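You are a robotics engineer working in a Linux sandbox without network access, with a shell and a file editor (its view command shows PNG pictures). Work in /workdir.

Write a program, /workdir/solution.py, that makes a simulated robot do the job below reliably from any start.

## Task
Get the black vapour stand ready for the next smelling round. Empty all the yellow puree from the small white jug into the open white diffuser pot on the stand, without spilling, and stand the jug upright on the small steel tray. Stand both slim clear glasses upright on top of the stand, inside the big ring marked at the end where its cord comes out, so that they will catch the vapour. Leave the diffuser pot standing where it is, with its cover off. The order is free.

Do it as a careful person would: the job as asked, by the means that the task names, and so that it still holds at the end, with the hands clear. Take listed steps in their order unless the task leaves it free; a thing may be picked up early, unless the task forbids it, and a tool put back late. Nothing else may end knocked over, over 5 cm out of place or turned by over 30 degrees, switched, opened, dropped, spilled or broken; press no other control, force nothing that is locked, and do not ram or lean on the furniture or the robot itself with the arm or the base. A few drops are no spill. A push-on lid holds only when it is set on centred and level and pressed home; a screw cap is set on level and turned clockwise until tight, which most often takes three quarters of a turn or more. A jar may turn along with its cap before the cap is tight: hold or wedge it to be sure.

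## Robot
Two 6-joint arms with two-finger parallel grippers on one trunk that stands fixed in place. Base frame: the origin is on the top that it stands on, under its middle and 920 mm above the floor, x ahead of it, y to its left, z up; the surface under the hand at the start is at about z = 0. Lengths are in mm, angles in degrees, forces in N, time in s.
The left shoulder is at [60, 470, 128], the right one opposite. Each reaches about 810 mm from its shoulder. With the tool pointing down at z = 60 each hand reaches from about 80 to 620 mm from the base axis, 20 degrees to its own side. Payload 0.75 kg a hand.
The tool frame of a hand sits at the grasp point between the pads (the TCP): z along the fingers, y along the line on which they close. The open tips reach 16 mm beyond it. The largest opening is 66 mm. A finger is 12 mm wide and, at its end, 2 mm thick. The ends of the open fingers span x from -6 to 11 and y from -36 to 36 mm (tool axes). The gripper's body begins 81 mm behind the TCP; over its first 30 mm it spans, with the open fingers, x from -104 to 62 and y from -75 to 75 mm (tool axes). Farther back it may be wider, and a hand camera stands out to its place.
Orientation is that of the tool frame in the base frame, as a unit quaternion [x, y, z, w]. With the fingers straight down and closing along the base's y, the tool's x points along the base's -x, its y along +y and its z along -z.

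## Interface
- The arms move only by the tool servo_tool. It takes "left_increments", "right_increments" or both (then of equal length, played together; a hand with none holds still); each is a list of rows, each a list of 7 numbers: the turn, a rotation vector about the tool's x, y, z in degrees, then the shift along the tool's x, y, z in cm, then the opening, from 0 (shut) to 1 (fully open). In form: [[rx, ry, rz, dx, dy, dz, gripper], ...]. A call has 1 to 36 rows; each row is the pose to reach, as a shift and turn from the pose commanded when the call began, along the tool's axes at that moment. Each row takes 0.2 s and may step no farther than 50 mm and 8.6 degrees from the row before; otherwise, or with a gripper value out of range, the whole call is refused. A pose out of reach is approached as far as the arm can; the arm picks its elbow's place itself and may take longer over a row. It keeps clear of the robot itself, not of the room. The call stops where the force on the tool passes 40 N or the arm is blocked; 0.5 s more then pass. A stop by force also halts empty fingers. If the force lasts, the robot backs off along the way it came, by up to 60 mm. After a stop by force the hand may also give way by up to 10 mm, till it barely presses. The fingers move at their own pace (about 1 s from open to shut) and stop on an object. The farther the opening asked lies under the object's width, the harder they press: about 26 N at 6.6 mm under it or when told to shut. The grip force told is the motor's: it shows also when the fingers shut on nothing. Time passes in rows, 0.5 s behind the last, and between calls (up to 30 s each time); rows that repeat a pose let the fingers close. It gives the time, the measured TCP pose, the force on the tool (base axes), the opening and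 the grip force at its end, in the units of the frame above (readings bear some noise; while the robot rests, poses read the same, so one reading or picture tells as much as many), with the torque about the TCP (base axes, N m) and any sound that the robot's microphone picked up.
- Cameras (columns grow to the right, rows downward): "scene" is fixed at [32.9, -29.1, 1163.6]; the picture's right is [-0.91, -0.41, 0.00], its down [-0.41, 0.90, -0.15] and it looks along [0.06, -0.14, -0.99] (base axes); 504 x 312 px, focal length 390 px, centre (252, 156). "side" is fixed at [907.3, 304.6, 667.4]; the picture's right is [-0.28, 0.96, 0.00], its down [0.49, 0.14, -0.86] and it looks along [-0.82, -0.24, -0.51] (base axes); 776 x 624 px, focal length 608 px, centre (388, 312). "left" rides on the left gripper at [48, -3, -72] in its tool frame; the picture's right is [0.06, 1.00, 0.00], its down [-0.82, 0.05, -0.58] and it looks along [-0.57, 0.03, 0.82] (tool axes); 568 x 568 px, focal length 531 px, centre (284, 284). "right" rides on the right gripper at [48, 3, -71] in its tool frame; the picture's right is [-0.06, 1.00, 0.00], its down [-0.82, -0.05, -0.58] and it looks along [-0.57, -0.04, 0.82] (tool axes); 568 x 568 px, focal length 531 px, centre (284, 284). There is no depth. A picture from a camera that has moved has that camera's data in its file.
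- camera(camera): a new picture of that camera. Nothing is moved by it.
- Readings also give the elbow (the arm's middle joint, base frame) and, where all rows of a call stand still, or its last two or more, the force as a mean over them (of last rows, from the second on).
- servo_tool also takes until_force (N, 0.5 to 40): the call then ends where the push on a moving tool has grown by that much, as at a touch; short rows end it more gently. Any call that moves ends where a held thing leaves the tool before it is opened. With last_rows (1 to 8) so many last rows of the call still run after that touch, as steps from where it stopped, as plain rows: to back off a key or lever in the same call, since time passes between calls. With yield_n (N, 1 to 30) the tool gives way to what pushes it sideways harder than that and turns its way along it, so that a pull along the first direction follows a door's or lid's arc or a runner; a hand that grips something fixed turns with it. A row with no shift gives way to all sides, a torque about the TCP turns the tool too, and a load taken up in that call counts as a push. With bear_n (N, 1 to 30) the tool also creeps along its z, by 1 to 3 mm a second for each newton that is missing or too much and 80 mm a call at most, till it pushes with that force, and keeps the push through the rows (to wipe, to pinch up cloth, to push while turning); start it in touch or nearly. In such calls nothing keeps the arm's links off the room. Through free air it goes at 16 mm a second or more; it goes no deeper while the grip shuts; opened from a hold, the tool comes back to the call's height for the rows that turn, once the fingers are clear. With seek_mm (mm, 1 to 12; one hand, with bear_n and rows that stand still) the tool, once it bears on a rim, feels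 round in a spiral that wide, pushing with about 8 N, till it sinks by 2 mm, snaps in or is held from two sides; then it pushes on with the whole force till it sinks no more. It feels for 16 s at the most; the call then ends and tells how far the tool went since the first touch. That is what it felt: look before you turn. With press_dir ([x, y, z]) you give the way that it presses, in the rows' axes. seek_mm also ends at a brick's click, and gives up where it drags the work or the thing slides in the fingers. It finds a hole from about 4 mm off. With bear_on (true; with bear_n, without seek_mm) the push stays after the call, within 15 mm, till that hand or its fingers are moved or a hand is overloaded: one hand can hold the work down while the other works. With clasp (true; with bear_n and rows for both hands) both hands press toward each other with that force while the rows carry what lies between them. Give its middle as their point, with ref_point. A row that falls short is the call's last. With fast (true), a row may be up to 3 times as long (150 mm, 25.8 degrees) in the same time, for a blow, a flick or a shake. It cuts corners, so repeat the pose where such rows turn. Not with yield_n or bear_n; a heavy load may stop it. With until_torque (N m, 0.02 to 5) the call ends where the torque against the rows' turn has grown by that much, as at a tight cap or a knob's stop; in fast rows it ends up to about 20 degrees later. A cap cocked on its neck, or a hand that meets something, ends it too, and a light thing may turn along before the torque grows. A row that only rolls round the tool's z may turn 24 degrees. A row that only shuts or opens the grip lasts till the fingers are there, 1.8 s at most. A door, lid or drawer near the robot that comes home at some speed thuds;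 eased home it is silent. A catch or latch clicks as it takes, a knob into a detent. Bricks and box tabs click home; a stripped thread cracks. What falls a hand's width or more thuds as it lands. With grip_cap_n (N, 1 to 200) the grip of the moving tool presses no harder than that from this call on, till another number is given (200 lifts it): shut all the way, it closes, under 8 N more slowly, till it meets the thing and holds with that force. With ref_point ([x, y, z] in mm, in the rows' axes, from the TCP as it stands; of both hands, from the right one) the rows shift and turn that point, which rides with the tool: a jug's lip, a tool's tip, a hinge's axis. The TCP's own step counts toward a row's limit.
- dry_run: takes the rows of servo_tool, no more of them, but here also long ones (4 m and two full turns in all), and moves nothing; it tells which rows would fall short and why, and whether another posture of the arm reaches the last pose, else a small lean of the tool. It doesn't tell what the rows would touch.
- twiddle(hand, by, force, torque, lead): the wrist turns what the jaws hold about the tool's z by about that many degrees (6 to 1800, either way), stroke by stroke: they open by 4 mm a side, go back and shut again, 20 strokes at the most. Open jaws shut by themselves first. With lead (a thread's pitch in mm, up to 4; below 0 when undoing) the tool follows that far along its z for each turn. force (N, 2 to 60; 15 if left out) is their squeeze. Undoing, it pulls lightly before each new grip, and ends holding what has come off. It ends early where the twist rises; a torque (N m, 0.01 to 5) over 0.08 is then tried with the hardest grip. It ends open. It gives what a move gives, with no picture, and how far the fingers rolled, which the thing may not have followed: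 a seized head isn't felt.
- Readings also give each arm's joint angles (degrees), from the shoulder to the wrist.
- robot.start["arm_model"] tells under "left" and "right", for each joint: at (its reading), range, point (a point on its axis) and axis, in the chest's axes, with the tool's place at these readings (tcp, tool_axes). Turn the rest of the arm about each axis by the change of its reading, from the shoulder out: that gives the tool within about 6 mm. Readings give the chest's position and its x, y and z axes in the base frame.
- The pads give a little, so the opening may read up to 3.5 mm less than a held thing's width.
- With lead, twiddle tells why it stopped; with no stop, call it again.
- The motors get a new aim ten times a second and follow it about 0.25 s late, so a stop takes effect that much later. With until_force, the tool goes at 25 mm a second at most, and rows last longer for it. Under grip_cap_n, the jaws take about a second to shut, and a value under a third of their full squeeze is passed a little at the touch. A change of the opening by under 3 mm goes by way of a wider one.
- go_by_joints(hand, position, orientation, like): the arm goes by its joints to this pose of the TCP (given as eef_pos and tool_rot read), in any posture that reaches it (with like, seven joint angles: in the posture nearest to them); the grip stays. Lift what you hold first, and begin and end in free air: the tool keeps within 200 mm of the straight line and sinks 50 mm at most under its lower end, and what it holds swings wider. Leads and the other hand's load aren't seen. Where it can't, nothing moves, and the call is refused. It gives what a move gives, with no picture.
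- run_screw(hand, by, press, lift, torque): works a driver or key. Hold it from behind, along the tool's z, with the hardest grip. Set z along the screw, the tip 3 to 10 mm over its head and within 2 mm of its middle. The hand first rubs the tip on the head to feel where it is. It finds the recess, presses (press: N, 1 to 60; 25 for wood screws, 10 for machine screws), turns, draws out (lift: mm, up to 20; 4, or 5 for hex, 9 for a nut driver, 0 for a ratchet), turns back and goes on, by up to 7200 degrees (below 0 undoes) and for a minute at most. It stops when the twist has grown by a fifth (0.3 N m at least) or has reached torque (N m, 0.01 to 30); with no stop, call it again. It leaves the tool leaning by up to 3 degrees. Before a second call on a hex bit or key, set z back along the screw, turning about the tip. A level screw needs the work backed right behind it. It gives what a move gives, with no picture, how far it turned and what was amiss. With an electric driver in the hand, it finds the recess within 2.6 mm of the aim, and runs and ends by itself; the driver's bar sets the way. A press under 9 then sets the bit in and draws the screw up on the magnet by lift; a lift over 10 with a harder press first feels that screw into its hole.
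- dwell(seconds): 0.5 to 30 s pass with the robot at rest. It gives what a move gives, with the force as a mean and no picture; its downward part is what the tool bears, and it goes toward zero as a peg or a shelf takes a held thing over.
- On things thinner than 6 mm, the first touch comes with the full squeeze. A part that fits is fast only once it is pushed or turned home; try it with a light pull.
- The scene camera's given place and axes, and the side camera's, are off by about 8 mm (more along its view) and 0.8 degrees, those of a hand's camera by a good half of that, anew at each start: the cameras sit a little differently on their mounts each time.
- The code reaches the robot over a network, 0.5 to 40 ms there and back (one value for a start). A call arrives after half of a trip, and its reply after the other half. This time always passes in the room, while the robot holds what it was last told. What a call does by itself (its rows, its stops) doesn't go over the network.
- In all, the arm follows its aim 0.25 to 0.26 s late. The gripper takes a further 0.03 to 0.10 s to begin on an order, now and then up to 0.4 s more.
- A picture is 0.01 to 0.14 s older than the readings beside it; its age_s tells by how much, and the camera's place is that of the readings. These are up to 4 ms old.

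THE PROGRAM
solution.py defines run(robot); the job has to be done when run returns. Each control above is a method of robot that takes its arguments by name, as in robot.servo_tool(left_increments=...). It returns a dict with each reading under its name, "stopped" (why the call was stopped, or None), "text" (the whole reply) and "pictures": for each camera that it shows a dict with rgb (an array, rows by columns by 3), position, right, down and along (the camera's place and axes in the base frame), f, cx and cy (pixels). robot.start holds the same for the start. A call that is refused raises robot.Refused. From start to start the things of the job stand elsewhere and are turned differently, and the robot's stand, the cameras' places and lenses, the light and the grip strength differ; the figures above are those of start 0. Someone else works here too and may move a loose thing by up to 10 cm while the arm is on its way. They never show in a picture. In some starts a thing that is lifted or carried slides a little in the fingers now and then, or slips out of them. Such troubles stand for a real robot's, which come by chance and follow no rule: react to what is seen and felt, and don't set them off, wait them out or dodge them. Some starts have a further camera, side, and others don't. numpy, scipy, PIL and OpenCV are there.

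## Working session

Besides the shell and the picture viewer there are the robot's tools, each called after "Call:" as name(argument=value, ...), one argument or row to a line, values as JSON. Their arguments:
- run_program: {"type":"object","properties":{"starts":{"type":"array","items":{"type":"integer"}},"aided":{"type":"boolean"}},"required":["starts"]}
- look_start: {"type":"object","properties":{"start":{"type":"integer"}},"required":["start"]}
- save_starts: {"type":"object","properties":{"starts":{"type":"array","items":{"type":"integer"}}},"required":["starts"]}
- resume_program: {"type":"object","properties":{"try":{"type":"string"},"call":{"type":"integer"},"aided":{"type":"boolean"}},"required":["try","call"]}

Start 0 reads:
time: 0.0
left_eef_pos: [300.7, 470.2, 325.3]
left_tool_rot: [0.001, 1.0, 0.0, -0.004]
left_wrist_force: [-0.8, 1.2, 0.2]
left_wrist_torque: [0.01, 0.05, -0.01]
left_grip_width: 66.2
left_grasp_force: 0.1
left_joint angles: [-0.1, -19.2, 0.0, 90.9, 0.0, 108.8, -0.2]
left_elbow: [15.6, 473.0, 431.0]
right_eef_pos: [256.4, -331.3, 402.0]
right_tool_rot: [0.0, 1.0, -0.003, -0.002]
right_wrist_force: [0.3, 0.5, 1.1]
right_wrist_torque: [-0.03, -0.04, 0.04]
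right_grip_width: 66.1
right_grasp_force: 0.1
right_joint angles: [35.3, -12.5, 0.0, 68.4, -0.1, 124.5, 35.2]
right_elbow: [53.6, -477.4, 438.9]
chest position: [0.0, 0.1, 128.1]
chest axes: [[1.0, -0.0002, 0.0], [0.0002, 1.0, 0.0], [0.0, 0.0, 1.0]]
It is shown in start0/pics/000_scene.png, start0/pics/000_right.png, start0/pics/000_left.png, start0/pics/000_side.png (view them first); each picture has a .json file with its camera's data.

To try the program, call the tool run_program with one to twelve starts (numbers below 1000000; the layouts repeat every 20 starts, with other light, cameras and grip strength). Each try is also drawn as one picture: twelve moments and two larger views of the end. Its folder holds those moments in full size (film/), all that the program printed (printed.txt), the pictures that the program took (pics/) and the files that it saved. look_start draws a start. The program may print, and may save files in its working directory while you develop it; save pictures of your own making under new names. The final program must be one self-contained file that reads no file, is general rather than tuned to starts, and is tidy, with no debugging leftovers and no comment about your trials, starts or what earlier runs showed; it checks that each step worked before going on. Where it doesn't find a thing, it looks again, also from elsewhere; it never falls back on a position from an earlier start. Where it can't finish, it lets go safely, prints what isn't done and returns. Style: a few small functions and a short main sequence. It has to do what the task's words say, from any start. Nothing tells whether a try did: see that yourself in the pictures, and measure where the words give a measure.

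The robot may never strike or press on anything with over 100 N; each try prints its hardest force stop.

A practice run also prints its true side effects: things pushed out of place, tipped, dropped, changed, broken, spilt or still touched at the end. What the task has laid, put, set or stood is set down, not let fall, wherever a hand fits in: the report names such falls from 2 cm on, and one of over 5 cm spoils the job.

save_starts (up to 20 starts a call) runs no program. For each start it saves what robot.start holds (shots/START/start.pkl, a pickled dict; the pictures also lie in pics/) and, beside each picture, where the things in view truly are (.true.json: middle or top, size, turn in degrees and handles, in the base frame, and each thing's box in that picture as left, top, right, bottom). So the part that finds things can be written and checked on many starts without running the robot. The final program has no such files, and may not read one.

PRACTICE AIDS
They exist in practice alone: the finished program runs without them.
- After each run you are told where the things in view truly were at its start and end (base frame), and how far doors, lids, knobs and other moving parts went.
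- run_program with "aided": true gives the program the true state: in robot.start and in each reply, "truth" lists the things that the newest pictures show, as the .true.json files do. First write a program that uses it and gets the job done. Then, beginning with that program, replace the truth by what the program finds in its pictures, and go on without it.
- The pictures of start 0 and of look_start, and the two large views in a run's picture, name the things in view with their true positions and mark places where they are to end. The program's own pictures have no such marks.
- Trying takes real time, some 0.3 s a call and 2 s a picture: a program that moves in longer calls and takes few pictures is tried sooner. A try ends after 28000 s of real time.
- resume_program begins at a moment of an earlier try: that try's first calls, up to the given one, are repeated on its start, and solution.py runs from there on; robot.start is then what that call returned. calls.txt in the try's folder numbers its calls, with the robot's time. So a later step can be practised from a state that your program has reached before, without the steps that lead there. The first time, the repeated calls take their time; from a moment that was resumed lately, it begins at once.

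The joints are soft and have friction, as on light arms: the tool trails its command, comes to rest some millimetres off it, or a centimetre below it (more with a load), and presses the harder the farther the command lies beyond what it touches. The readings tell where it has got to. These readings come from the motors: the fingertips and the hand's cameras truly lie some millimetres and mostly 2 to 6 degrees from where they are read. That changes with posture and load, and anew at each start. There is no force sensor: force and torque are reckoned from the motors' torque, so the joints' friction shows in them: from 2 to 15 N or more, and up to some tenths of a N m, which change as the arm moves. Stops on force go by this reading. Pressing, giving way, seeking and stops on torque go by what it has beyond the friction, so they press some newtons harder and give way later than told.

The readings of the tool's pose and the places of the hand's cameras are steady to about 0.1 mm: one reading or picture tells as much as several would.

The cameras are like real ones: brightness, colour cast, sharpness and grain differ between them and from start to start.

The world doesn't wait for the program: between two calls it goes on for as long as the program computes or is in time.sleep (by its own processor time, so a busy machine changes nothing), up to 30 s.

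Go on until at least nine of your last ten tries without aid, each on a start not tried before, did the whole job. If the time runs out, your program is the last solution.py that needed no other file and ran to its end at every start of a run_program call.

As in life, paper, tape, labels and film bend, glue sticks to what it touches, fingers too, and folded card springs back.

```bash
cd /workdir; ls -la . start0 start0/pics; cat start0/pics/*.json; nproc; python3 -c "import cv2, scipy, numpy; print(cv2.__version__, scipy.__version__, numpy.__version__)"
```

```text
.:
total 16
drwxr-xr-x  4 agent agent 4096 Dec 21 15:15 .
drwxr-xr-x 22 root  root  4096 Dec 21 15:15 ..
drwxr-xr-x  2 agent agent 4096 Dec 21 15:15 pics
drwxr-xr-x  3 agent agent 4096 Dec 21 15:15 start0

start0:
total 12
drwxr-xr-x 3 agent agent 4096 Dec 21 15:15 .
drwxr-xr-x 4 agent agent 4096 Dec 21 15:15 ..
drwxr-xr-x 2 agent agent 4096 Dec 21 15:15 pics

start0/pics:
total 1540
drwxr-xr-x 2 agent agent   4096 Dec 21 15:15 .
drwxr-xr-x 3 agent agent   4096 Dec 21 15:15 ..
-rw-r--r-- 1 agent agent    196 Jan  1  1970 000_left.json
-rw-r--r-- 1 agent agent 390950 Jan  1  1970 000_left.png
-rw-r--r-- 1 agent agent    197 Jan  1  1970 000_right.json
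-rw-r--r-- 1 agent agent 349469 Jan  1  1970 000_right.png
-rw-r--r-- 1 agent agent    195 Jan  1  1970 000_scene.json
-rw-r--r-- 1 agent agent 210761 Jan  1  1970 000_scene.png
-rw-r--r-- 1 agent agent    195 Jan  1  1970 000_side.json
-rw-r--r-- 1 agent agent 591433 Jan  1  1970 000_side.png
{"position": [253.0, 467.1, 397.5], "right": [-0.0564, 0.9984, -0.0006], "down": [0.8222, 0.0467, 0.5672], "along": [0.5664, 0.0314, -0.8236], "f": 531.0, "cx": 284.0, "cy": 284.0, "age_s": 0.051}{"position": [209.5, -327.3, 473.5], "right": [0.0621, 0.998, -0.0064], "down": [0.8194, -0.0473, 0.5712], "along": [0.5698, -0.0408, -0.8208], "f": 531.0, "cx": 284.0, "cy": 284.0, "age_s": 0.052}{"position": [32.9, -29.1, 1163.6], "right": [-0.9107, -0.4131, 0.0], "down": [-0.4084, 0.9002, -0.1515], "along": [0.0626, -0.138, -0.9885], "f": 389.9, "cx": 252.0, "cy": 156.0, "age_s": 0.052}{"position": [907.3, 304.6, 667.4], "right": [-0.2824, 0.9593, 0.0], "down": [0.4909, 0.1445, -0.8591], "along": [-0.8242, -0.2426, -0.5117], "f": 608.0, "cx": 388.0, "cy": 312.0, "age_s": 0.099}2
4.12.0 1.16.1 2.3.5
```

View /workdir/start0/pics/000_scene.png

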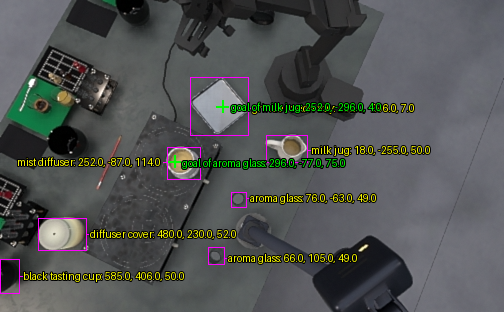

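View /workdir/start0/pics/000_side.png

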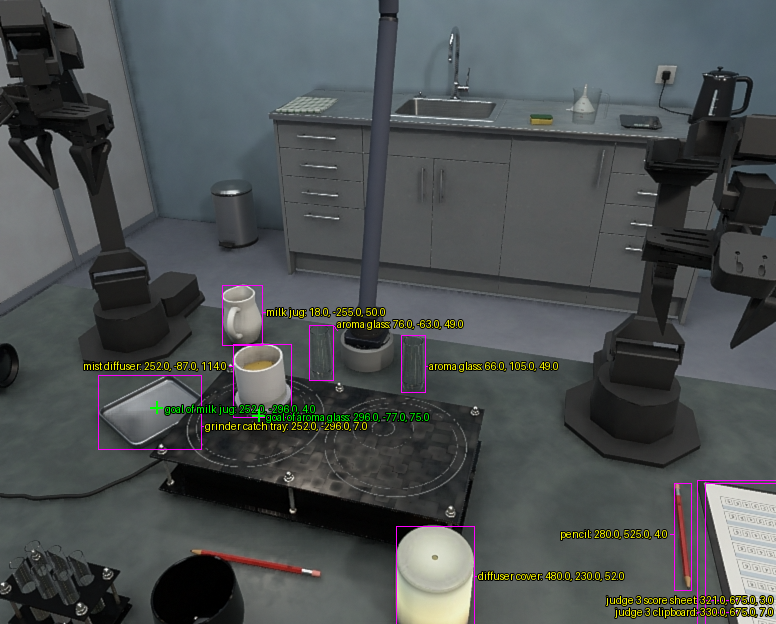

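View /workdir/start0/pics/000_left.png

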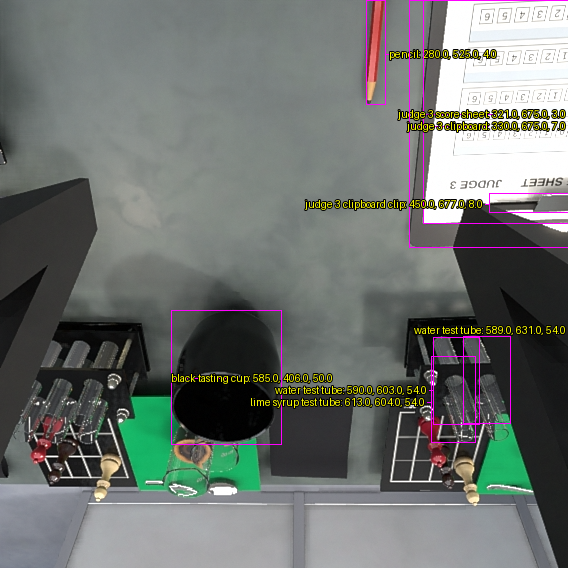

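View /workdir/start0/pics/000_right.png

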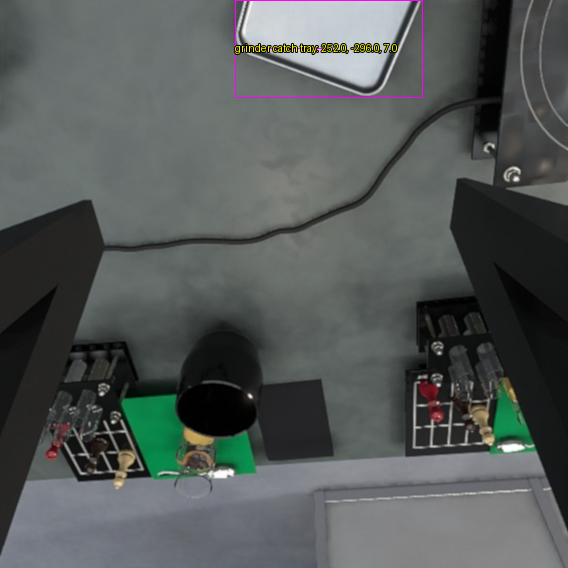

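Call:
save_starts(
  starts=[0,1,2,3,4,5,6,7,8,9,10,11,12,13,14,15,16,17,18,19],
)

```text
shots/0: start.pkl, pics/000_scene.true.json, pics/000_right.true.json, pics/000_left.true.json, pics/000_side.true.json
shots/1: start.pkl, pics/000_scene.true.json, pics/000_right.true.json, pics/000_left.true.json, pics/000_side.true.json
shots/2: start.pkl, pics/000_scene.true.json, pics/000_right.true.json, pics/000_left.true.json, pics/000_side.true.json
shots/3: start.pkl, pics/000_scene.true.json, pics/000_right.true.json, pics/000_left.true.json, pics/000_side.true.json
shots/4: start.pkl, pics/000_scene.true.json, pics/000_right.true.json, pics/000_left.true.json, pics/000_side.true.json
shots/5: start.pkl, pics/000_scene.true.json, pics/000_right.true.json, pics/000_left.true.json, pics/000_side.true.json
shots/6: start.pkl, pics/000_scene.true.json, pics/000_right.true.json, pics/000_left.true.json, pics/000_side.true.json
shots/7: start.pkl, pics/000_scene.true.json, pics/000_right.true.json, pics/000_left.true.json, pics/000_side.true.json
shots/8: start.pkl, pics/000_scene.true.json, pics/000_right.true.json, pics/000_left.true.json, pics/000_side.true.json
shots/9: start.pkl, pics/000_scene.true.json, pics/000_right.true.json, pics/000_left.true.json, pics/000_side.true.json
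shots/10: start.pkl, pics/000_scene.true.json, pics/000_right.true.json, pics/000_left.true.json, pics/000_side.true.json
shots/11: start.pkl, pics/000_scene.true.json, pics/000_right.true.json, pics/000_left.true.json, pics/000_side.true.json
shots/12: start.pkl, pics/000_scene.true.json, pics/000_right.true.json, pics/000_left.true.json, pics/000_side.true.json
shots/13: start.pkl, pics/000_scene.true.json, pics/000_right.true.json, pics/000_left.true.json, pics/000_side.true.json
shots/14: start.pkl, pics/000_scene.true.json, pics/000_right.true.json, pics/000_left.true.json, pics/000_side.true.json
shots/15: start.pkl, pics/000_scene.true.json, pics/000_right.true.json, pics/000_left.true.json, pics/000_side.true.json
shots/16: start.pkl, pics/000_scene.true.json, pics/000_right.true.json, pics/000_left.true.json, pics/000_side.true.json
shots/17: start.pkl, pics/000_scene.true.json, pics/000_right.true.json, pics/000_left.true.json, pics/000_side.true.json
shots/18: start.pkl, pics/000_scene.true.json, pics/000_right.true.json, pics/000_left.true.json, pics/000_side.true.json
shots/19: start.pkl, pics/000_scene.true.json, pics/000_right.true.json, pics/000_left.true.json, pics/000_side.true.json
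```

```bash
cd /workdir; ls -R shots/0 shots/1 pics | head -60; cat shots/0/pics/000_scene.true.json; echo; cat shots/0/pics/000_side.true.json; python3 -c "
import pickle
d=pickle.load(open('shots/0/start.pkl','rb'))
for k,v in d.items():
    if k=='pictures':
        for c,p in v.items(): print(c,{a:(b if a!='rgb' else b.shape) for a,b in p.items()})
    else: print(k,v)
"
```

```text
pics:

shots/0:
pics
start.pkl

shots/0/pics:
000_left.json
000_left.png
000_left.true.json
000_right.json
000_right.png
000_right.true.json
000_scene.json
000_scene.png
000_scene.true.json
000_side.json
000_side.png
000_side.true.json

shots/1:
pics
start.pkl

shots/1/pics:
000_left.json
000_left.png
000_left.true.json
000_right.json
000_right.png
000_right.true.json
000_scene.json
000_scene.png
000_scene.true.json
000_side.json
000_side.png
000_side.true.json
{"time_s": 0.0, "things": [{"name": "milk jug", "centre": [18.0, -255.0, 50.0], "size": [115.0, 75.0, 100.0], "yaw": 13.0, "tilt": 0, "foot_top_z": [0.0, 100.0], "handles": [[70.0, -243.0, 64.0]], "box": [266, 135, 307, 162]}, {"name": "mist diffuser", "centre": [252.0, -87.0, 114.0], "size": [84.0, 84.0, 78.0], "yaw": -13.0, "tilt": 0, "foot_top_z": [75.0, 153.0], "box": [167, 147, 200, 179]}, {"name": "catch tray", "top": [252.0, -296.0, 4.0], "size": [134.0, 124.0], "yaw": 154.0}, {"name": "aroma glass", "centre": [76.0, -63.0, 49.0], "size": [39.0, 39.0, 98.0], "yaw": -143.0, "tilt": 0, "foot_top_z": [0.0, 98.0], "box": [231, 192, 246, 207]}, {"name": "second vapour ring", "top": [296.0, -77.0, 75.0], "size": [200.0, 200.0], "yaw": -90.0}, {"name": "aroma glass", "centre": [66.0, 105.0, 49.0], "size": [39.0, 39.0, 98.0], "yaw": -176.0, "tilt": 0, "foot_top_z": [0.0, 98.0], "box": [208, 247, 224, 264]}, {"name": "pencil", "centre":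 [280.0, 525.0, 4.0], "size": [172.0, 8.0, 8.0], "yaw": -2.0, "tilt": 0, "foot_top_z": [0.0, 8.0]}, {"name": "judge 3 score sheet", "centre": [321.0, 675.0, 3.0], "corners": [[468.0, 572.0, 3.0], [464.0, 782.0, 3.0], [174.0, 777.0, 3.0], [178.0, 567.0, 3.0]], "top_z": 3.0}, {"name": "judge 3 clipboard", "centre": [330.0, 675.0, 7.0], "size": [230.0, 320.0, 13.0], "yaw": -89.0, "tilt": 0, "foot_top_z": [0.0, 13.0]}, {"name": "diffuser cover", "centre": [480.0, 230.0, 52.0], "size": [84.0, 82.0, 104.0], "yaw": -90.0, "tilt": 0, "foot_top_z": [0.0, 104.0], "box": [38, 218, 86, 250]}, {"name": "grinder catch tray", "centre": [252.0, -296.0, 7.0], "size": [140.0, 130.0, 14.0], "yaw": 154.0, "tilt": 0, "foot_top_z": [0.0, 14.0], "box": [190, 77, 248, 135]}, {"name": "black tasting cup", "centre": [585.0, 406.0, 50.0], "size": [90.0, 88.0, 100.0], "yaw": -90.0, "tilt": 0, "foot_top_z": [0.0, 100.0], "box": [0, 259, 19, 293]}, {"name": "judge 3 clipboard clip", "centre": [450.0, 677.0, 8.0], "handles": [[438.0, 677.0, 17.0]], "moves": "turns", "axis": [-0.02, 1.0, 0.0], "pivot": [480.0, 678.0, 9.0], "now": 1.2, "shut_open": [0.0, 34.0]}, {"name": "water test tube", "centre": [590.0, 603.0, 54.0], "size": [16.0, 16.0, 100.0], "yaw": -88.0, "tilt": 1, "foot_top_z": [4.0, 104.0]}, {"name": "water test tube", "centre": [589.0, 631.0, 54.0], "size": [16.0, 16.0, 100.0], "yaw": -88.0, "tilt": 1, "foot_top_z": [4.0, 104.0]}, {"name": "lime syrup test tube", "centre": [613.0, 604.0, 54.0], "size": [16.0, 16.0, 100.0], "yaw": -88.0, "tilt": 1, "foot_top_z": [4.0, 104.0]}]}
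{"time_s": 0.0, "things": [{"name": "milk jug", "centre": [18.0, -255.0, 50.0], "size": [115.0, 75.0, 100.0], "yaw": 13.0, "tilt": 0, "foot_top_z": [0.0, 100.0], "handles": [[70.0, -243.0, 64.0]], "box": [222, 285, 262, 345]}, {"name": "mist diffuser", "centre": [252.0, -87.0, 114.0], "size": [84.0, 84.0, 78.0], "yaw": -13.0, "tilt": 0, "foot_top_z": [75.0, 153.0], "box": [233, 344, 291, 417]}, {"name": "catch tray", "top": [252.0, -296.0, 4.0], "size": [134.0, 124.0], "yaw": 154.0}, {"name": "aroma glass", "centre": [76.0, -63.0, 49.0], "size": [39.0, 39.0, 98.0], "yaw": -143.0, "tilt": 0, "foot_top_z": [0.0, 98.0], "box": [309, 325, 333, 380]}, {"name": "second vapour ring", "top": [296.0, -77.0, 75.0], "size": [200.0, 200.0], "yaw": -90.0}, {"name": "aroma glass", "centre": [66.0, 105.0, 49.0], "size": [39.0, 39.0, 98.0], "yaw": -176.0, "tilt": 0, "foot_top_z": [0.0, 98.0], "box": [401, 335, 425, 392]}, {"name": "pencil", "centre": [280.0, 525.0, 4.0], "size": [172.0, 8.0, 8.0], "yaw": -2.0, "tilt": 0, "foot_top_z": [0.0, 8.0], "box": [674, 483, 691, 590]}, {"name": "judge 3 score sheet", "centre": [321.0, 675.0, 3.0], "corners": [[468.0, 572.0, 3.0], [464.0, 782.0, 3.0], [174.0, 777.0, 3.0], [178.0, 567.0, 3.0]], "top_z": 3.0, "box": [705, 483, 776, 624]}, {"name": "judge 3 clipboard", "centre": [330.0, 675.0, 7.0], "size": [230.0, 320.0, 13.0], "yaw": -89.0, "tilt": 0, "foot_top_z": [0.0, 13.0], "box": [697, 480, 776, 624]}, {"name": "diffuser cover", "centre": [480.0, 230.0, 52.0], "size": [84.0, 82.0, 104.0], "yaw": -90.0, "tilt": 0, "foot_top_z": [0.0, 104.0], "box": [396, 526, 474, 624]}, {"name": "grinder catch tray", "centre": [252.0, -296.0, 7.0], "size": [140.0, 130.0, 14.0], "yaw": 154.0, "tilt": 0, "foot_top_z": [0.0, 14.0], "box": [98, 375, 201, 449]}, {"name":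 "black tasting cup", "centre": [585.0, 406.0, 50.0], "size": [90.0, 88.0, 100.0], "yaw": -90.0, "tilt": 0, "foot_top_z": [0.0, 100.0]}, {"name": "judge 3 clipboard clip", "centre": [450.0, 677.0, 8.0], "handles": [[438.0, 677.0, 17.0]], "moves": "turns", "axis": [-0.02, 1.0, 0.0], "pivot": [480.0, 678.0, 9.0], "now": 1.2, "shut_open": [0.0, 34.0]}, {"name": "water test tube", "centre": [590.0, 603.0, 54.0], "size": [16.0, 16.0, 100.0], "yaw": -88.0, "tilt": 1, "foot_top_z": [4.0, 104.0]}, {"name": "water test tube", "centre": [589.0, 631.0, 54.0], "size": [16.0, 16.0, 100.0], "yaw": -88.0, "tilt": 1, "foot_top_z": [4.0, 104.0]}, {"name": "lime syrup test tube", "centre": [613.0, 604.0, 54.0], "size": [16.0, 16.0, 100.0], "yaw": -88.0, "tilt": 1, "foot_top_z": [4.0, 104.0]}]}stopped None
text time: 0.0
left_eef_pos: [300.7, 470.2, 325.3]
left_tool_rot: [0.001, 1.0, 0.0, -0.004]
left_wrist_force: [-0.8, 1.2, 0.2]
left_wrist_torque: [0.01, 0.05, -0.01]
left_grip_width: 66.2
left_grasp_force: 0.1
left_joint angles: [-0.1, -19.2, 0.0, 90.9, 0.0, 108.8, -0.2]
left_elbow: [15.6, 473.0, 431.0]
right_eef_pos: [256.4, -331.3, 402.0]
right_tool_rot: [0.0, 1.0, -0.003, -0.002]
right_wrist_force: [0.3, 0.5, 1.1]
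right_wrist_torque: [-0.03, -0.04, 0.04]
right_grip_width: 66.1
right_grasp_force: 0.1
right_joint angles: [35.3, -12.5, 0.0, 68.4, -0.1, 124.5, 35.2]
right_elbow: [53.6, -477.4, 438.9]
chest position: [0.0, 0.1, 128.1]
chest axes: [[1.0, -0.0002, 0.0], [0.0002, 1.0, 0.0], [0.0, 0.0, 1.0]]
time 0.0
left_eef_pos [300.7, 470.2, 325.3]
left_tool_rot [0.001, 1.0, 0.0, -0.004]
left_wrist_force [-0.8, 1.2, 0.2]
left_wrist_torque [0.01, 0.05, -0.01]
left_grip_width 66.2
left_grasp_force 0.1
left_joint angles [-0.1, -19.2, 0.0, 90.9, 0.0, 108.8, -0.2]
left_elbow [15.6, 473.0, 431.0]
right_eef_pos [256.4, -331.3, 402.0]
right_tool_rot [0.0, 1.0, -0.003, -0.002]
right_wrist_force [0.3, 0.5, 1.1]
right_wrist_torque [-0.03, -0.04, 0.04]
right_grip_width 66.1
right_grasp_force 0.1
right_joint angles [35.3, -12.5, 0.0, 68.4, -0.1, 124.5, 35.2]
right_elbow [53.6, -477.4, 438.9]
chest position [0.0, 0.1, 128.1]
chest axes [[1.0, -0.0002, 0.0], [0.0002, 1.0, 0.0], [0.0, 0.0, 1.0]]
scene {'position': array([  32.9,  -29.1, 1163.6]), 'right': array([-0.9107, -0.4131,  0.    ]), 'down': array([-0.4084,  0.9002, -0.1515]), 'along': array([ 0.0626, -0.138 , -0.9885]), 'f': 389.9, 'cx': 252.0, 'cy': 156.0, 'age_s': 0.052, 'rgb': (312, 504, 3)}
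right {'position': array([ 209.5, -327.3,  473.5]), 'right': array([ 0.0621,  0.998 , -0.0064]), 'down': array([ 0.8194, -0.0473,  0.5712]), 'along': array([ 0.5698, -0.0408, -0.8208]), 'f': 531.0, 'cx': 284.0, 'cy': 284.0, 'age_s': 0.052, 'rgb': (568, 568, 3)}
left {'position': array([253. , 467.1, 397.5]), 'right': array([-5.640e-02,  9.984e-01, -6.000e-04]), 'down': array([0.8222, 0.0467, 0.5672]), 'along': array([ 0.5664,  0.0314, -0.8236]), 'f': 531.0, 'cx': 284.0, 'cy': 284.0, 'age_s': 0.051, 'rgb': (568, 568, 3)}
side {'position': array([907.3, 304.6, 667.4]), 'right': array([-0.2824,  0.9593,  0.    ]), 'down': array([ 0.4909,  0.1445, -0.8591]), 'along': array([-0.8242, -0.2426, -0.5117]), 'f': 608.0, 'cx': 388.0, 'cy': 312.0, 'age_s': 0.099, 'rgb': (624, 776, 3)}
arm_model {'left': {'at': [-0.07, -19.2, 0.0, 90.91, 0.02, 108.83, -0.22], 'range': [[-175.0, 175.0], [-104.0, 70.0], [0.0, 0.0], [2.0, 178.0], [-175.0, 175.0], [-105.0, 126.0], [-175.0, 175.0]], 'point': [[60.0, 470.0, -48.0], [60.0, 470.0, 0.0], [60.0, 470.0, 0.0], [17.6, 469.9, 302.9], [207.5, 470.2, 365.7], [302.4, 470.3, 397.1], [301.5, 470.3, 292.3]], 'axis': [[0.0, 0.0, -1.0], [-0.0013, 1.0, 0.0], [0.0, 0.0, 0.0], [-0.0013, 1.0, 0.0], [-0.9495, -0.0012, -0.3138], [-0.0012, 1.0, -0.0003], [0.0094, 0.0003, 1.0]], 'slides': [False, False, False, False, False, False, False], 'tcp': [300.6, 470.2, 197.3], 'tool_axes': [[-1.0, 0.0018, 0.0086], [0.0018, 1.0, -0.0004], [-0.0086, -0.0003, -1.0]]}, 'right': {'at': [35.31, -12.47, 0.0, 68.43, -0.1, 124.46, 35.25], 'range': [[-175.0, 175.0], [-104.0, 70.0], [0.0, 0.0], [2.0, 178.0], [-175.0, 175.0], [-105.0, 126.0], [-175.0, 175.0]], 'point': [[60.0, -470.0, -48.0], [60.0, -470.0, 0.0], [60.0, -470.0, 0.0], [54.6, -473.8, 305.8], [189.8, -378.0, 417.8], [257.4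, -330.1, 473.7], [256.9, -330.7, 369.0]], 'axis': [[0.0, 0.0, 1.0], [-0.578, 0.816, 0.0], [0.0, 0.0, 0.0], [-0.578, 0.816, 0.0], [0.6762, 0.479, 0.5598], [-0.5773, 0.8166, -0.0014], [-0.0052, -0.0054, -1.0]], 'slides': [False, False, False, False, False, False, False], 'tcp': [256.5, -331.2, 274.0], 'tool_axes': [[-1.0, 0.0007, 0.0044], [0.0006, 1.0, -0.0054], [-0.0044, -0.0054, -1.0]]}}
```

```bash
cd /workdir; cat > show.py <<'E'
import pickle, json, glob, numpy as np, cv2
for s in range(20):
    d=pickle.load(open(f'shots/{s}/start.pkl','rb'))
    t=json.load(open(f'shots/{s}/pics/000_scene.true.json'))['things']
    print('---',s, list(d['pictures']), 'L',d['left_eef_pos'],'R',d['right_eef_pos'], 'chest',d['chest position'], d['arm_model']['left']['point'][1], d['arm_model']['right']['point'][1])
    p=d['pictures']['scene']; print('   scene',p['position'],p['along'],p['f'],p['rgb'].shape, 'side',d['pictures'].get('side',{}).get('position'))
    for x in t:
        if x['name'] in('milk jug','mist diffuser','aroma glass','second vapour ring','catch tray','diffuser cover') or 'ring' in x['name']:
            print('   ',x['name'],x.get('centre',x.get('top')),x['size'],x['yaw'],x.get('handles',''), 'box' in x)
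E
python3 show.py
```

```text
--- 0 ['scene', 'right', 'left', 'side'] L [300.7, 470.2, 325.3] R [256.4, -331.3, 402.0] chest [0.0, 0.1, 128.1] [60.0, 470.0, 0.0] [60.0, -470.0, 0.0]
   scene [  32.9  -29.1 1163.6] [ 0.0626 -0.138  -0.9885] 389.9 (312, 504, 3) side [907.3 304.6 667.4]
    milk jug [18.0, -255.0, 50.0] [115.0, 75.0, 100.0] 13.0 [[70.0, -243.0, 64.0]] True
    mist diffuser [252.0, -87.0, 114.0] [84.0, 84.0, 78.0] -13.0  True
    catch tray [252.0, -296.0, 4.0] [134.0, 124.0] 154.0  False
    aroma glass [76.0, -63.0, 49.0] [39.0, 39.0, 98.0] -143.0  True
    second vapour ring [296.0, -77.0, 75.0] [200.0, 200.0] -90.0  False
    aroma glass [66.0, 105.0, 49.0] [39.0, 39.0, 98.0] -176.0  True
    diffuser cover [480.0, 230.0, 52.0] [84.0, 82.0, 104.0] -90.0  True
--- 1 ['scene', 'right', 'left', 'side'] L [300.6, 470.0, 326.1] R [271.2, -319.0, 401.5] chest [-0.0, 0.1, 127.9] [60.0, 470.0, 0.0] [60.0, -470.0, 0.0]
   scene [-129.1  -26.8 1137.1] [ 0.2817  0.0017 -0.9595] 284.1 (312, 504, 3) side [ 364.3  747.3 1263.4]
    milk jug [-6.0, -165.0, 50.0] [115.0, 75.0, 100.0] -90.0 [[-6.0, -218.0, 64.0]] True
    mist diffuser [259.0, -14.0, 114.0] [84.0, 84.0, 78.0] -148.0  True
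    catch tray [209.0, -333.0, 4.0] [134.0, 124.0] 2.0  False
    aroma glass [73.0, 90.0, 49.0] [39.0, 39.0, 98.0] -7.0  True
    second vapour ring [296.0, 23.0, 75.0] [200.0, 200.0] -90.0  False
    aroma glass [59.0, 186.0, 49.0] [39.0, 39.0, 98.0] -73.0  True
    diffuser cover [480.0, 330.0, 52.0] [84.0, 82.0, 104.0] -90.0  True
--- 2 ['scene', 'right', 'left', 'side'] L [300.4, 470.4, 326.5] R [300.5, -469.9, 326.1] chest [0.0, -0.0, 128.0] [60.0, 470.0, 0.0] [60.0, -470.0, 0.0]
   scene [ 207.8  -32.2 1160.3] [-0.1073  0.0105 -0.9942] 406.1 (312, 504, 3) side [-19.5 595.2 951.5]
    milk jug [49.0, -176.0, 50.0] [115.0, 75.0, 100.0] -89.0 [[50.0, -229.0, 64.0]] True
    mist diffuser [305.0, 78.0, 114.0] [84.0, 84.0, 78.0] 165.0  True
    catch tray [253.0, -124.0, 4.0] [134.0, 124.0] -170.0  False
    aroma glass [73.0, 82.0, 49.0] [39.0, 39.0, 98.0] 17.0  True
    second vapour ring [296.0, 123.0, 75.0] [200.0, 200.0] -90.0  False
    aroma glass [8.0, 261.0, 49.0] [39.0, 39.0, 98.0] -163.0  True
    diffuser cover [480.0, 430.0, 52.0] [84.0, 82.0, 104.0] -90.0  True
--- 3 ['scene', 'right', 'left', 'side'] L [300.7, 469.6, 326.4] R [300.7, -470.4, 326.1] chest [0.0, -0.0, 128.0] [60.0, 470.0, 0.0] [60.0, -470.0, 0.0]
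   scene [-121.9   -3.1 1156. ] [ 0.1725 -0.0132 -0.9849] 357.7 (312, 504, 3) side [ 194.9 -625.   940. ]
    milk jug [-5.0, -188.0, 50.0] [115.0, 75.0, 100.0] -160.0 [[-55.0, -207.0, 64.0]] True
    mist diffuser [249.0, 18.0, 114.0] [84.0, 84.0, 78.0] 26.0  True
    catch tray [254.0, -196.0, 4.0] [134.0, 124.0] 68.0  False
    aroma glass [94.0, 73.0, 49.0] [39.0, 39.0, 98.0] 34.0  True
    second vapour ring [296.0, 73.0, 75.0] [200.0, 200.0] -90.0  False
    aroma glass [75.0, 257.0, 49.0] [39.0, 39.0, 98.0] 137.0  True
    diffuser cover [480.0, 380.0, 52.0] [84.0, 82.0, 104.0] -90.0  True
--- 4 ['scene', 'right', 'left', 'side'] L [300.6, 469.7, 325.8] R [300.3, -469.8, 326.8] chest [0.1, -0.1, 127.9] [60.0, 470.0, 0.0] [60.0, -470.0, 0.0]
   scene [  52.2 -245.3 1127.5] [ 0.162   0.1142 -0.9802] 373.3 (312, 504, 3) side [ 935.1  -77.6 1220.4]
    milk jug [56.0, -119.0, 50.0] [115.0, 75.0, 100.0] 161.0 [[5.0, -102.0, 64.0]] True
    mist diffuser [356.0, 13.0, 114.0] [84.0, 84.0, 78.0] -64.0  True
    catch tray [256.0, -149.0, 4.0] [134.0, 124.0] 68.0  False
    aroma glass [88.0, 17.0, 49.0] [39.0, 39.0, 98.0] 2.0  True
    second vapour ring [296.0, 73.0, 75.0] [200.0, 200.0] -90.0  False
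    aroma glass [89.0, 96.0, 49.0] [39.0, 39.0, 98.0] -54.0  True
    diffuser cover [480.0, 380.0, 52.0] [84.0, 82.0, 104.0] -90.0  True
--- 5 ['scene', 'right', 'left', 'side'] L [300.3, 470.3, 326.2] R [300.2, -469.8, 326.6] chest [0.2, 0.1, 128.0] [60.0, 470.0, 0.0] [60.0, -470.0, 0.0]
   scene [  -9.5   53.7 1143.3] [ 0.1088  0.0425 -0.9932] 319.8 (312, 504, 3) side [ 656.5 -333.7  919.1]
    milk jug [95.0, -235.0, 50.0] [115.0, 75.0, 100.0] 134.0 [[58.0, -196.0, 64.0]] True
    mist diffuser [302.0, 153.0, 114.0] [84.0, 84.0, 78.0] 146.0  True
    catch tray [261.0, -219.0, 4.0] [134.0, 124.0] 177.0  False
    aroma glass [103.0, 28.0, 49.0] [39.0, 39.0, 98.0] -72.0  True
    second vapour ring [296.0, 73.0, 75.0] [200.0, 200.0] -90.0  False
    aroma glass [31.0, 112.0, 49.0] [39.0, 39.0, 98.0] 115.0  True
    diffuser cover [480.0, 380.0, 52.0] [84.0, 82.0, 104.0] -90.0  True
--- 6 ['scene', 'right', 'left', 'side'] L [300.4, 470.3, 325.4] R [300.3, -291.7, 401.1] chest [-0.0, 0.0, 127.8] [60.0, 470.0, 0.0] [60.0, -470.0, 0.0]
   scene [ -40.5  161.1 1092.1] [ 0.2763 -0.064  -0.959 ] 428.6 (312, 504, 3) side [1019.8  677.   896.4]
    milk jug [135.0, -265.0, 50.0] [115.0, 75.0, 100.0] -97.0 [[128.0, -318.0, 64.0]] True
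    mist diffuser [295.0, -41.0, 114.0] [84.0, 84.0, 78.0] 112.0  True
    catch tray [260.0, -260.0, 4.0] [134.0, 124.0] -90.0  False
    aroma glass [149.0, -74.0, 49.0] [39.0, 39.0, 98.0] 101.0  True
    second vapour ring [296.0, -27.0, 75.0] [200.0, 200.0] -90.0  False
    aroma glass [133.0, 128.0, 49.0] [39.0, 39.0, 98.0] -111.0  True
    diffuser cover [480.0, 280.0, 52.0] [84.0, 82.0, 104.0] -90.0  True
--- 7 ['scene', 'right', 'left', 'side'] L [228.5, 350.8, 402.3] R [300.2, -469.9, 326.4] chest [-0.1, 0.1, 128.1] [60.0, 470.0, 0.0] [60.0, -470.0, 0.0]
   scene [  56.2  278.1 1154.3] [-0.0705 -0.1677 -0.9833] 428.6 (312, 504, 3) side [ 832.7  134.4 1252.6]
    milk jug [43.0, 239.0, 50.0] [115.0, 75.0, 100.0] -99.0 [[35.0, 186.0, 64.0]] True
    mist diffuser [-150.0, 129.0, 114.0] [84.0, 84.0, 78.0] 121.0  True
    catch tray [-157.0, 366.0, 4.0] [134.0, 124.0] 169.0  False
    aroma glass [10.0, 135.0, 49.0] [39.0, 39.0, 98.0] 140.0  True
    second vapour ring [-196.0, 77.0, 75.0] [200.0, 200.0] 90.0  False
    aroma glass [98.0, 70.0, 49.0] [39.0, 39.0, 98.0] -67.0  True
--- 8 ['scene', 'right', 'left', 'side'] L [300.8, 469.7, 325.7] R [300.7, -469.9, 326.3] chest [-0.1, 0.0, 127.9] [60.0, 470.0, 0.0] [60.0, -470.0, 0.0]
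   scene [ -55.2 -116.1 1133.6] [ 0.2994  0.0223 -0.9539] 283.3 (312, 504, 3) side [675.3 119.4 975.8]
    milk jug [86.0, -180.0, 50.0] [115.0, 75.0, 100.0] -135.0 [[48.0, -218.0, 64.0]] True
    mist diffuser [263.0, 169.0, 114.0] [84.0, 84.0, 78.0] -152.0  True
    catch tray [259.0, -122.0, 4.0] [134.0, 124.0] -112.0  False
    aroma glass [69.0, 106.0, 49.0] [39.0, 39.0, 98.0] -176.0  True
    second vapour ring [296.0, 123.0, 75.0] [200.0, 200.0] -90.0  False
    aroma glass [-3.0, 246.0, 49.0] [39.0, 39.0, 98.0] 146.0  True
    diffuser cover [480.0, 430.0, 52.0] [84.0, 82.0, 104.0] -90.0  True
--- 9 ['scene', 'right', 'left', 'side'] L [300.1, 469.8, 325.8] R [300.4, -470.0, 326.8] chest [0.1, 0.1, 128.0] [60.0, 470.0, 0.0] [60.0, -470.0, 0.0]
   scene [-126.4 -257.6 1072.7] [ 0.3704  0.1757 -0.9121] 328.5 (312, 504, 3) side [ 549.8 -514.2  892.1]
    milk jug [151.0, -268.0, 50.0] [115.0, 75.0, 100.0] -88.0 [[152.0, -321.0, 64.0]] True
    mist diffuser [288.0, 58.0, 114.0] [84.0, 84.0, 78.0] -42.0  True
    catch tray [272.0, -256.0, 4.0] [134.0, 124.0] 93.0  False
    aroma glass [98.0, 60.0, 49.0] [39.0, 39.0, 98.0] -79.0  True
    second vapour ring [296.0, 23.0, 75.0] [200.0, 200.0] -90.0  False
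    aroma glass [136.0, 218.0, 49.0] [39.0, 39.0, 98.0] 111.0  True
    diffuser cover [480.0, 330.0, 52.0] [84.0, 82.0, 104.0] -90.0  True
--- 10 ['scene', 'right', 'left', 'side'] L [300.7, 470.1, 326.0] R [300.3, -470.2, 326.2] chest [-0.1, 0.0, 127.9] [60.0, 470.0, 0.0] [60.0, -470.0, 0.0]
   scene [ -37.5  -37.1 1138. ] [ 0.2221 -0.041  -0.9742] 307.1 (312, 504, 3) side [ 394.2 -602.4  887.1]
    milk jug [94.0, -262.0, 50.0] [115.0, 75.0, 100.0] 176.0 [[41.0, -258.0, 64.0]] True
    mist diffuser [296.0, 16.0, 114.0] [84.0, 84.0, 78.0] 76.0  True
    catch tray [260.0, -210.0, 4.0] [134.0, 124.0] -90.0  False
    aroma glass [139.0, 3.0, 49.0] [39.0, 39.0, 98.0] 151.0  True
    second vapour ring [296.0, 23.0, 75.0] [200.0, 200.0] -90.0  False
    aroma glass [27.0, 174.0, 49.0] [39.0, 39.0, 98.0] -105.0  True
    diffuser cover [480.0, 330.0, 52.0] [84.0, 82.0, 104.0] -90.0  True
--- 11 ['scene', 'right', 'left', 'side'] L [300.7, 470.7, 326.1] R [300.6, -469.9, 326.1] chest [0.1, -0.1, 128.1] [60.0, 470.0, 0.0] [60.0, -470.0, 0.0]
   scene [   4.2   -6.4 1164.2] [ 0.1326 -0.0887 -0.9872] 301.0 (312, 504, 3) side [ 143.7 -580.6  970.7]
    milk jug [38.0, -167.0, 50.0] [115.0, 75.0, 100.0] -64.0 [[61.0, -215.0, 64.0]] True
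    mist diffuser [289.0, 99.0, 114.0] [84.0, 84.0, 78.0] -2.0  True
    catch tray [230.0, -220.0, 4.0] [134.0, 124.0] -122.0  False
    aroma glass [49.0, 88.0, 49.0] [39.0, 39.0, 98.0] 7.0  True
    second vapour ring [296.0, 23.0, 75.0] [200.0, 200.0] -90.0  False
    aroma glass [142.0, 173.0, 49.0] [39.0, 39.0, 98.0] 143.0  True
    diffuser cover [480.0, 330.0, 52.0] [84.0, 82.0, 104.0] -90.0  True
--- 12 ['scene', 'right', 'left', 'side'] L [300.2, 469.9, 326.0] R [300.2, -469.8, 326.3] chest [-0.0, -0.0, 128.0] [60.0, 470.0, 0.0] [60.0, -470.0, 0.0]
   scene [ 354.8 -178.2 1115.4] [-0.2287  0.1225 -0.9658] 428.6 (312, 504, 3) side [ -94.9 -593.1  922.5]
    milk jug [99.0, -167.0, 50.0] [115.0, 75.0, 100.0] 73.0 [[115.0, -116.0, 64.0]] True
    mist diffuser [244.0, 140.0, 114.0] [84.0, 84.0, 78.0] -37.0  True
    catch tray [253.0, -181.0, 4.0] [134.0, 124.0] 176.0  False
    aroma glass [67.0, 86.0, 49.0] [39.0, 39.0, 98.0] -72.0  True
    second vapour ring [296.0, 123.0, 75.0] [200.0, 200.0] -90.0  False
    aroma glass [137.0, 297.0, 49.0] [39.0, 39.0, 98.0] 103.0  True
    diffuser cover [480.0, 430.0, 52.0] [84.0, 82.0, 104.0] -90.0  True
--- 13 ['scene', 'right', 'left', 'side'] L [300.5, 470.1, 326.0] R [259.2, -328.6, 402.4] chest [0.1, 0.2, 128.1] [60.0, 470.0, 0.0] [60.0, -470.0, 0.0]
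   scene [ -75.8  221.9 1181.3] [ 0.313  -0.1777 -0.933 ] 428.6 (312, 504, 3) side [-173.4 -647.5  999.3]
    milk jug [9.0, -302.0, 50.0] [115.0, 75.0, 100.0] 8.0 [[62.0, -294.0, 64.0]] True
    mist diffuser [254.0, -132.0, 114.0] [84.0, 84.0, 78.0] -141.0  True
    catch tray [266.0, -516.0, 4.0] [134.0, 124.0] -178.0  False
    aroma glass [-2.0, -165.0, 49.0] [39.0, 39.0, 98.0] 156.0  True
    second vapour ring [296.0, -177.0, 75.0] [200.0, 200.0] -90.0  False
    aroma glass [75.0, -66.0, 49.0] [39.0, 39.0, 98.0] 165.0  True
--- 14 ['scene', 'right', 'left', 'side'] L [300.5, 470.0, 326.0] R [300.4, -470.2, 326.1] chest [0.1, 0.1, 127.9] [60.0, 470.0, 0.0] [60.0, -470.0, 0.0]
   scene [  27.6  -78.9 1167.2] [ 0.0331  0.0695 -0.997 ] 204.6 (312, 504, 3) side [ 857.6 -108.9  782. ]
    milk jug [23.0, -179.0, 50.0] [115.0, 75.0, 100.0] -102.0 [[12.0, -231.0, 64.0]] True
    mist diffuser [285.0, -9.0, 114.0] [84.0, 84.0, 78.0] -130.0  True
    catch tray [247.0, -232.0, 4.0] [134.0, 124.0] -176.0  False
    aroma glass [15.0, 102.0, 49.0] [39.0, 39.0, 98.0] 82.0  True
    second vapour ring [296.0, 23.0, 75.0] [200.0, 200.0] -90.0  False
    aroma glass [55.0, 165.0, 49.0] [39.0, 39.0, 98.0] 162.0  True
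    diffuser cover [480.0, 330.0, 52.0] [84.0, 82.0, 104.0] -90.0  True
--- 15 ['scene', 'right', 'left', 'side'] L [300.4, 470.5, 325.9] R [300.8, -470.1, 326.1] chest [-0.1, 0.1, 128.0] [60.0, 470.0, 0.0] [60.0, -470.0, 0.0]
   scene [ 343.3   79.3 1134.5] [-0.2692 -0.1547 -0.9506] 386.4 (312, 504, 3) side [-176.5 -544.4  972.3]
    milk jug [3.0, -153.0, 50.0] [115.0, 75.0, 100.0] -62.0 [[28.0, -200.0, 64.0]] True
    mist diffuser [345.0, 43.0, 114.0] [84.0, 84.0, 78.0] -177.0  True
    catch tray [256.0, -237.0, 4.0] [134.0, 124.0] -87.0  False
    aroma glass [143.0, 108.0, 49.0] [39.0, 39.0, 98.0] 22.0  True
    second vapour ring [296.0, 23.0, 75.0] [200.0, 200.0] -90.0  False
    aroma glass [91.0, 226.0, 49.0] [39.0, 39.0, 98.0] -127.0  True
    diffuser cover [480.0, 330.0, 52.0] [84.0, 82.0, 104.0] -90.0  False
--- 16 ['scene', 'right', 'left', 'side'] L [300.4, 470.5, 325.7] R [300.4, -470.2, 326.4] chest [0.0, -0.1, 127.9] [60.0, 470.0, 0.0] [60.0, -470.0, 0.0]
   scene [  13.7  138.6 1137.7] [ 0.1259 -0.0127 -0.992 ] 428.6 (312, 504, 3) side [-157.2 -754.5 1225.4]
    milk jug [111.0, -120.0, 50.0] [115.0, 75.0, 100.0] 14.0 [[162.0, -107.0, 64.0]] True
    mist diffuser [327.0, 182.0, 114.0] [84.0, 84.0, 78.0] -27.0  True
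    catch tray [260.0, -110.0, 4.0] [134.0, 124.0] -90.0  False
    aroma glass [80.0, 84.0, 49.0] [39.0, 39.0, 98.0] 53.0  True
    second vapour ring [296.0, 123.0, 75.0] [200.0, 200.0] -90.0  False
    aroma glass [129.0, 240.0, 49.0] [39.0, 39.0, 98.0] 16.0  True
    diffuser cover [480.0, 430.0, 52.0] [84.0, 82.0, 104.0] -90.0  True
--- 17 ['scene', 'right', 'left', 'side'] L [300.5, 470.0, 325.8] R [300.7, -470.1, 326.9] chest [-0.1, -0.1, 127.9] [60.0, 470.0, 0.0] [60.0, -470.0, 0.0]
   scene [-127.4   76.  1115. ] [ 0.333  -0.0322 -0.9424] 367.5 (312, 504, 3) side [ 678.4 -327.8  914.4]
    milk jug [111.0, -137.0, 50.0] [115.0, 75.0, 100.0] -159.0 [[61.0, -157.0, 64.0]] True
    mist diffuser [328.0, 116.0, 114.0] [84.0, 84.0, 78.0] -159.0  True
    catch tray [268.0, -73.0, 4.0] [134.0, 124.0] 1.0  False
    aroma glass [80.0, 62.0, 49.0] [39.0, 39.0, 98.0] 130.0  True
    second vapour ring [296.0, 123.0, 75.0] [200.0, 200.0] -90.0  False
    aroma glass [118.0, 255.0, 49.0] [39.0, 39.0, 98.0] 80.0  True
    diffuser cover [480.0, 430.0, 52.0] [84.0, 82.0, 104.0] -90.0  True
--- 18 ['scene', 'right', 'left', 'side'] L [300.5, 470.2, 325.7] R [300.6, -470.0, 326.2] chest [0.1, -0.0, 127.9] [60.0, 470.0, 0.0] [60.0, -470.0, 0.0]
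   scene [ 183.5 -252.9 1120. ] [-0.0811  0.18   -0.9803] 386.5 (312, 504, 3) side [ 941.2  193.7 1201.6]
    milk jug [94.0, -136.0, 50.0] [115.0, 75.0, 100.0] -144.0 [[51.0, -167.0, 64.0]] True
    mist diffuser [295.0, 40.0, 114.0] [84.0, 84.0, 78.0] 125.0  True
    catch tray [260.0, -261.0, 4.0] [134.0, 124.0] -5.0  False
    aroma glass [141.0, 12.0, 49.0] [39.0, 39.0, 98.0] -61.0  True
    second vapour ring [296.0, 73.0, 75.0] [200.0, 200.0] -90.0  False
    aroma glass [37.0, 188.0, 49.0] [39.0, 39.0, 98.0] 13.0  True
    diffuser cover [480.0, 380.0, 52.0] [84.0, 82.0, 104.0] -90.0  True
--- 19 ['scene', 'right', 'left', 'side'] L [300.6, 470.2, 326.1] R [301.3, -291.4, 401.0] chest [-0.0, -0.0, 127.9] [60.0, 470.0, 0.0] [60.0, -470.0, 0.0]
   scene [ 320.9 -157.4 1094.6] [-0.2121  0.1193 -0.9699] 428.6 (312, 504, 3) side [-152.3 -468.9  919.9]
    milk jug [109.0, -228.0, 50.0] [115.0, 75.0, 100.0] 89.0 [[111.0, -175.0, 64.0]] True
    mist diffuser [283.0, 101.0, 114.0] [84.0, 84.0, 78.0] 143.0  True
    catch tray [253.0, -260.0, 4.0] [134.0, 124.0] -26.0  False
    aroma glass [97.0, -33.0, 49.0] [39.0, 39.0, 98.0] -160.0  True
    second vapour ring [296.0, 23.0, 75.0] [200.0, 200.0] -90.0  False
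    aroma glass [85.0, 55.0, 49.0] [39.0, 39.0, 98.0] -50.0  True
    diffuser cover [480.0, 330.0, 52.0] [84.0, 82.0, 104.0] -90.0  True
```

```bash
cd /workdir; mkdir -p v; python3 -c "
import cv2,numpy as np
for k in range(2):
    ims=[cv2.imread(f'shots/{s}/pics/000_scene.png') for s in range(k*10,k*10+10)]
    for i,im in enumerate(ims): cv2.putText(im,str(k*10+i),(5,20),0,0.7,(0,255,255),2)
    ims+= [ims[0]*0]*2
    cv2.imwrite(f'v/scenes{k}.png',np.vstack([np.hstack(ims[r*3:r*3+3]) for r in range(4)]))
"
```

```text
(no output)
```

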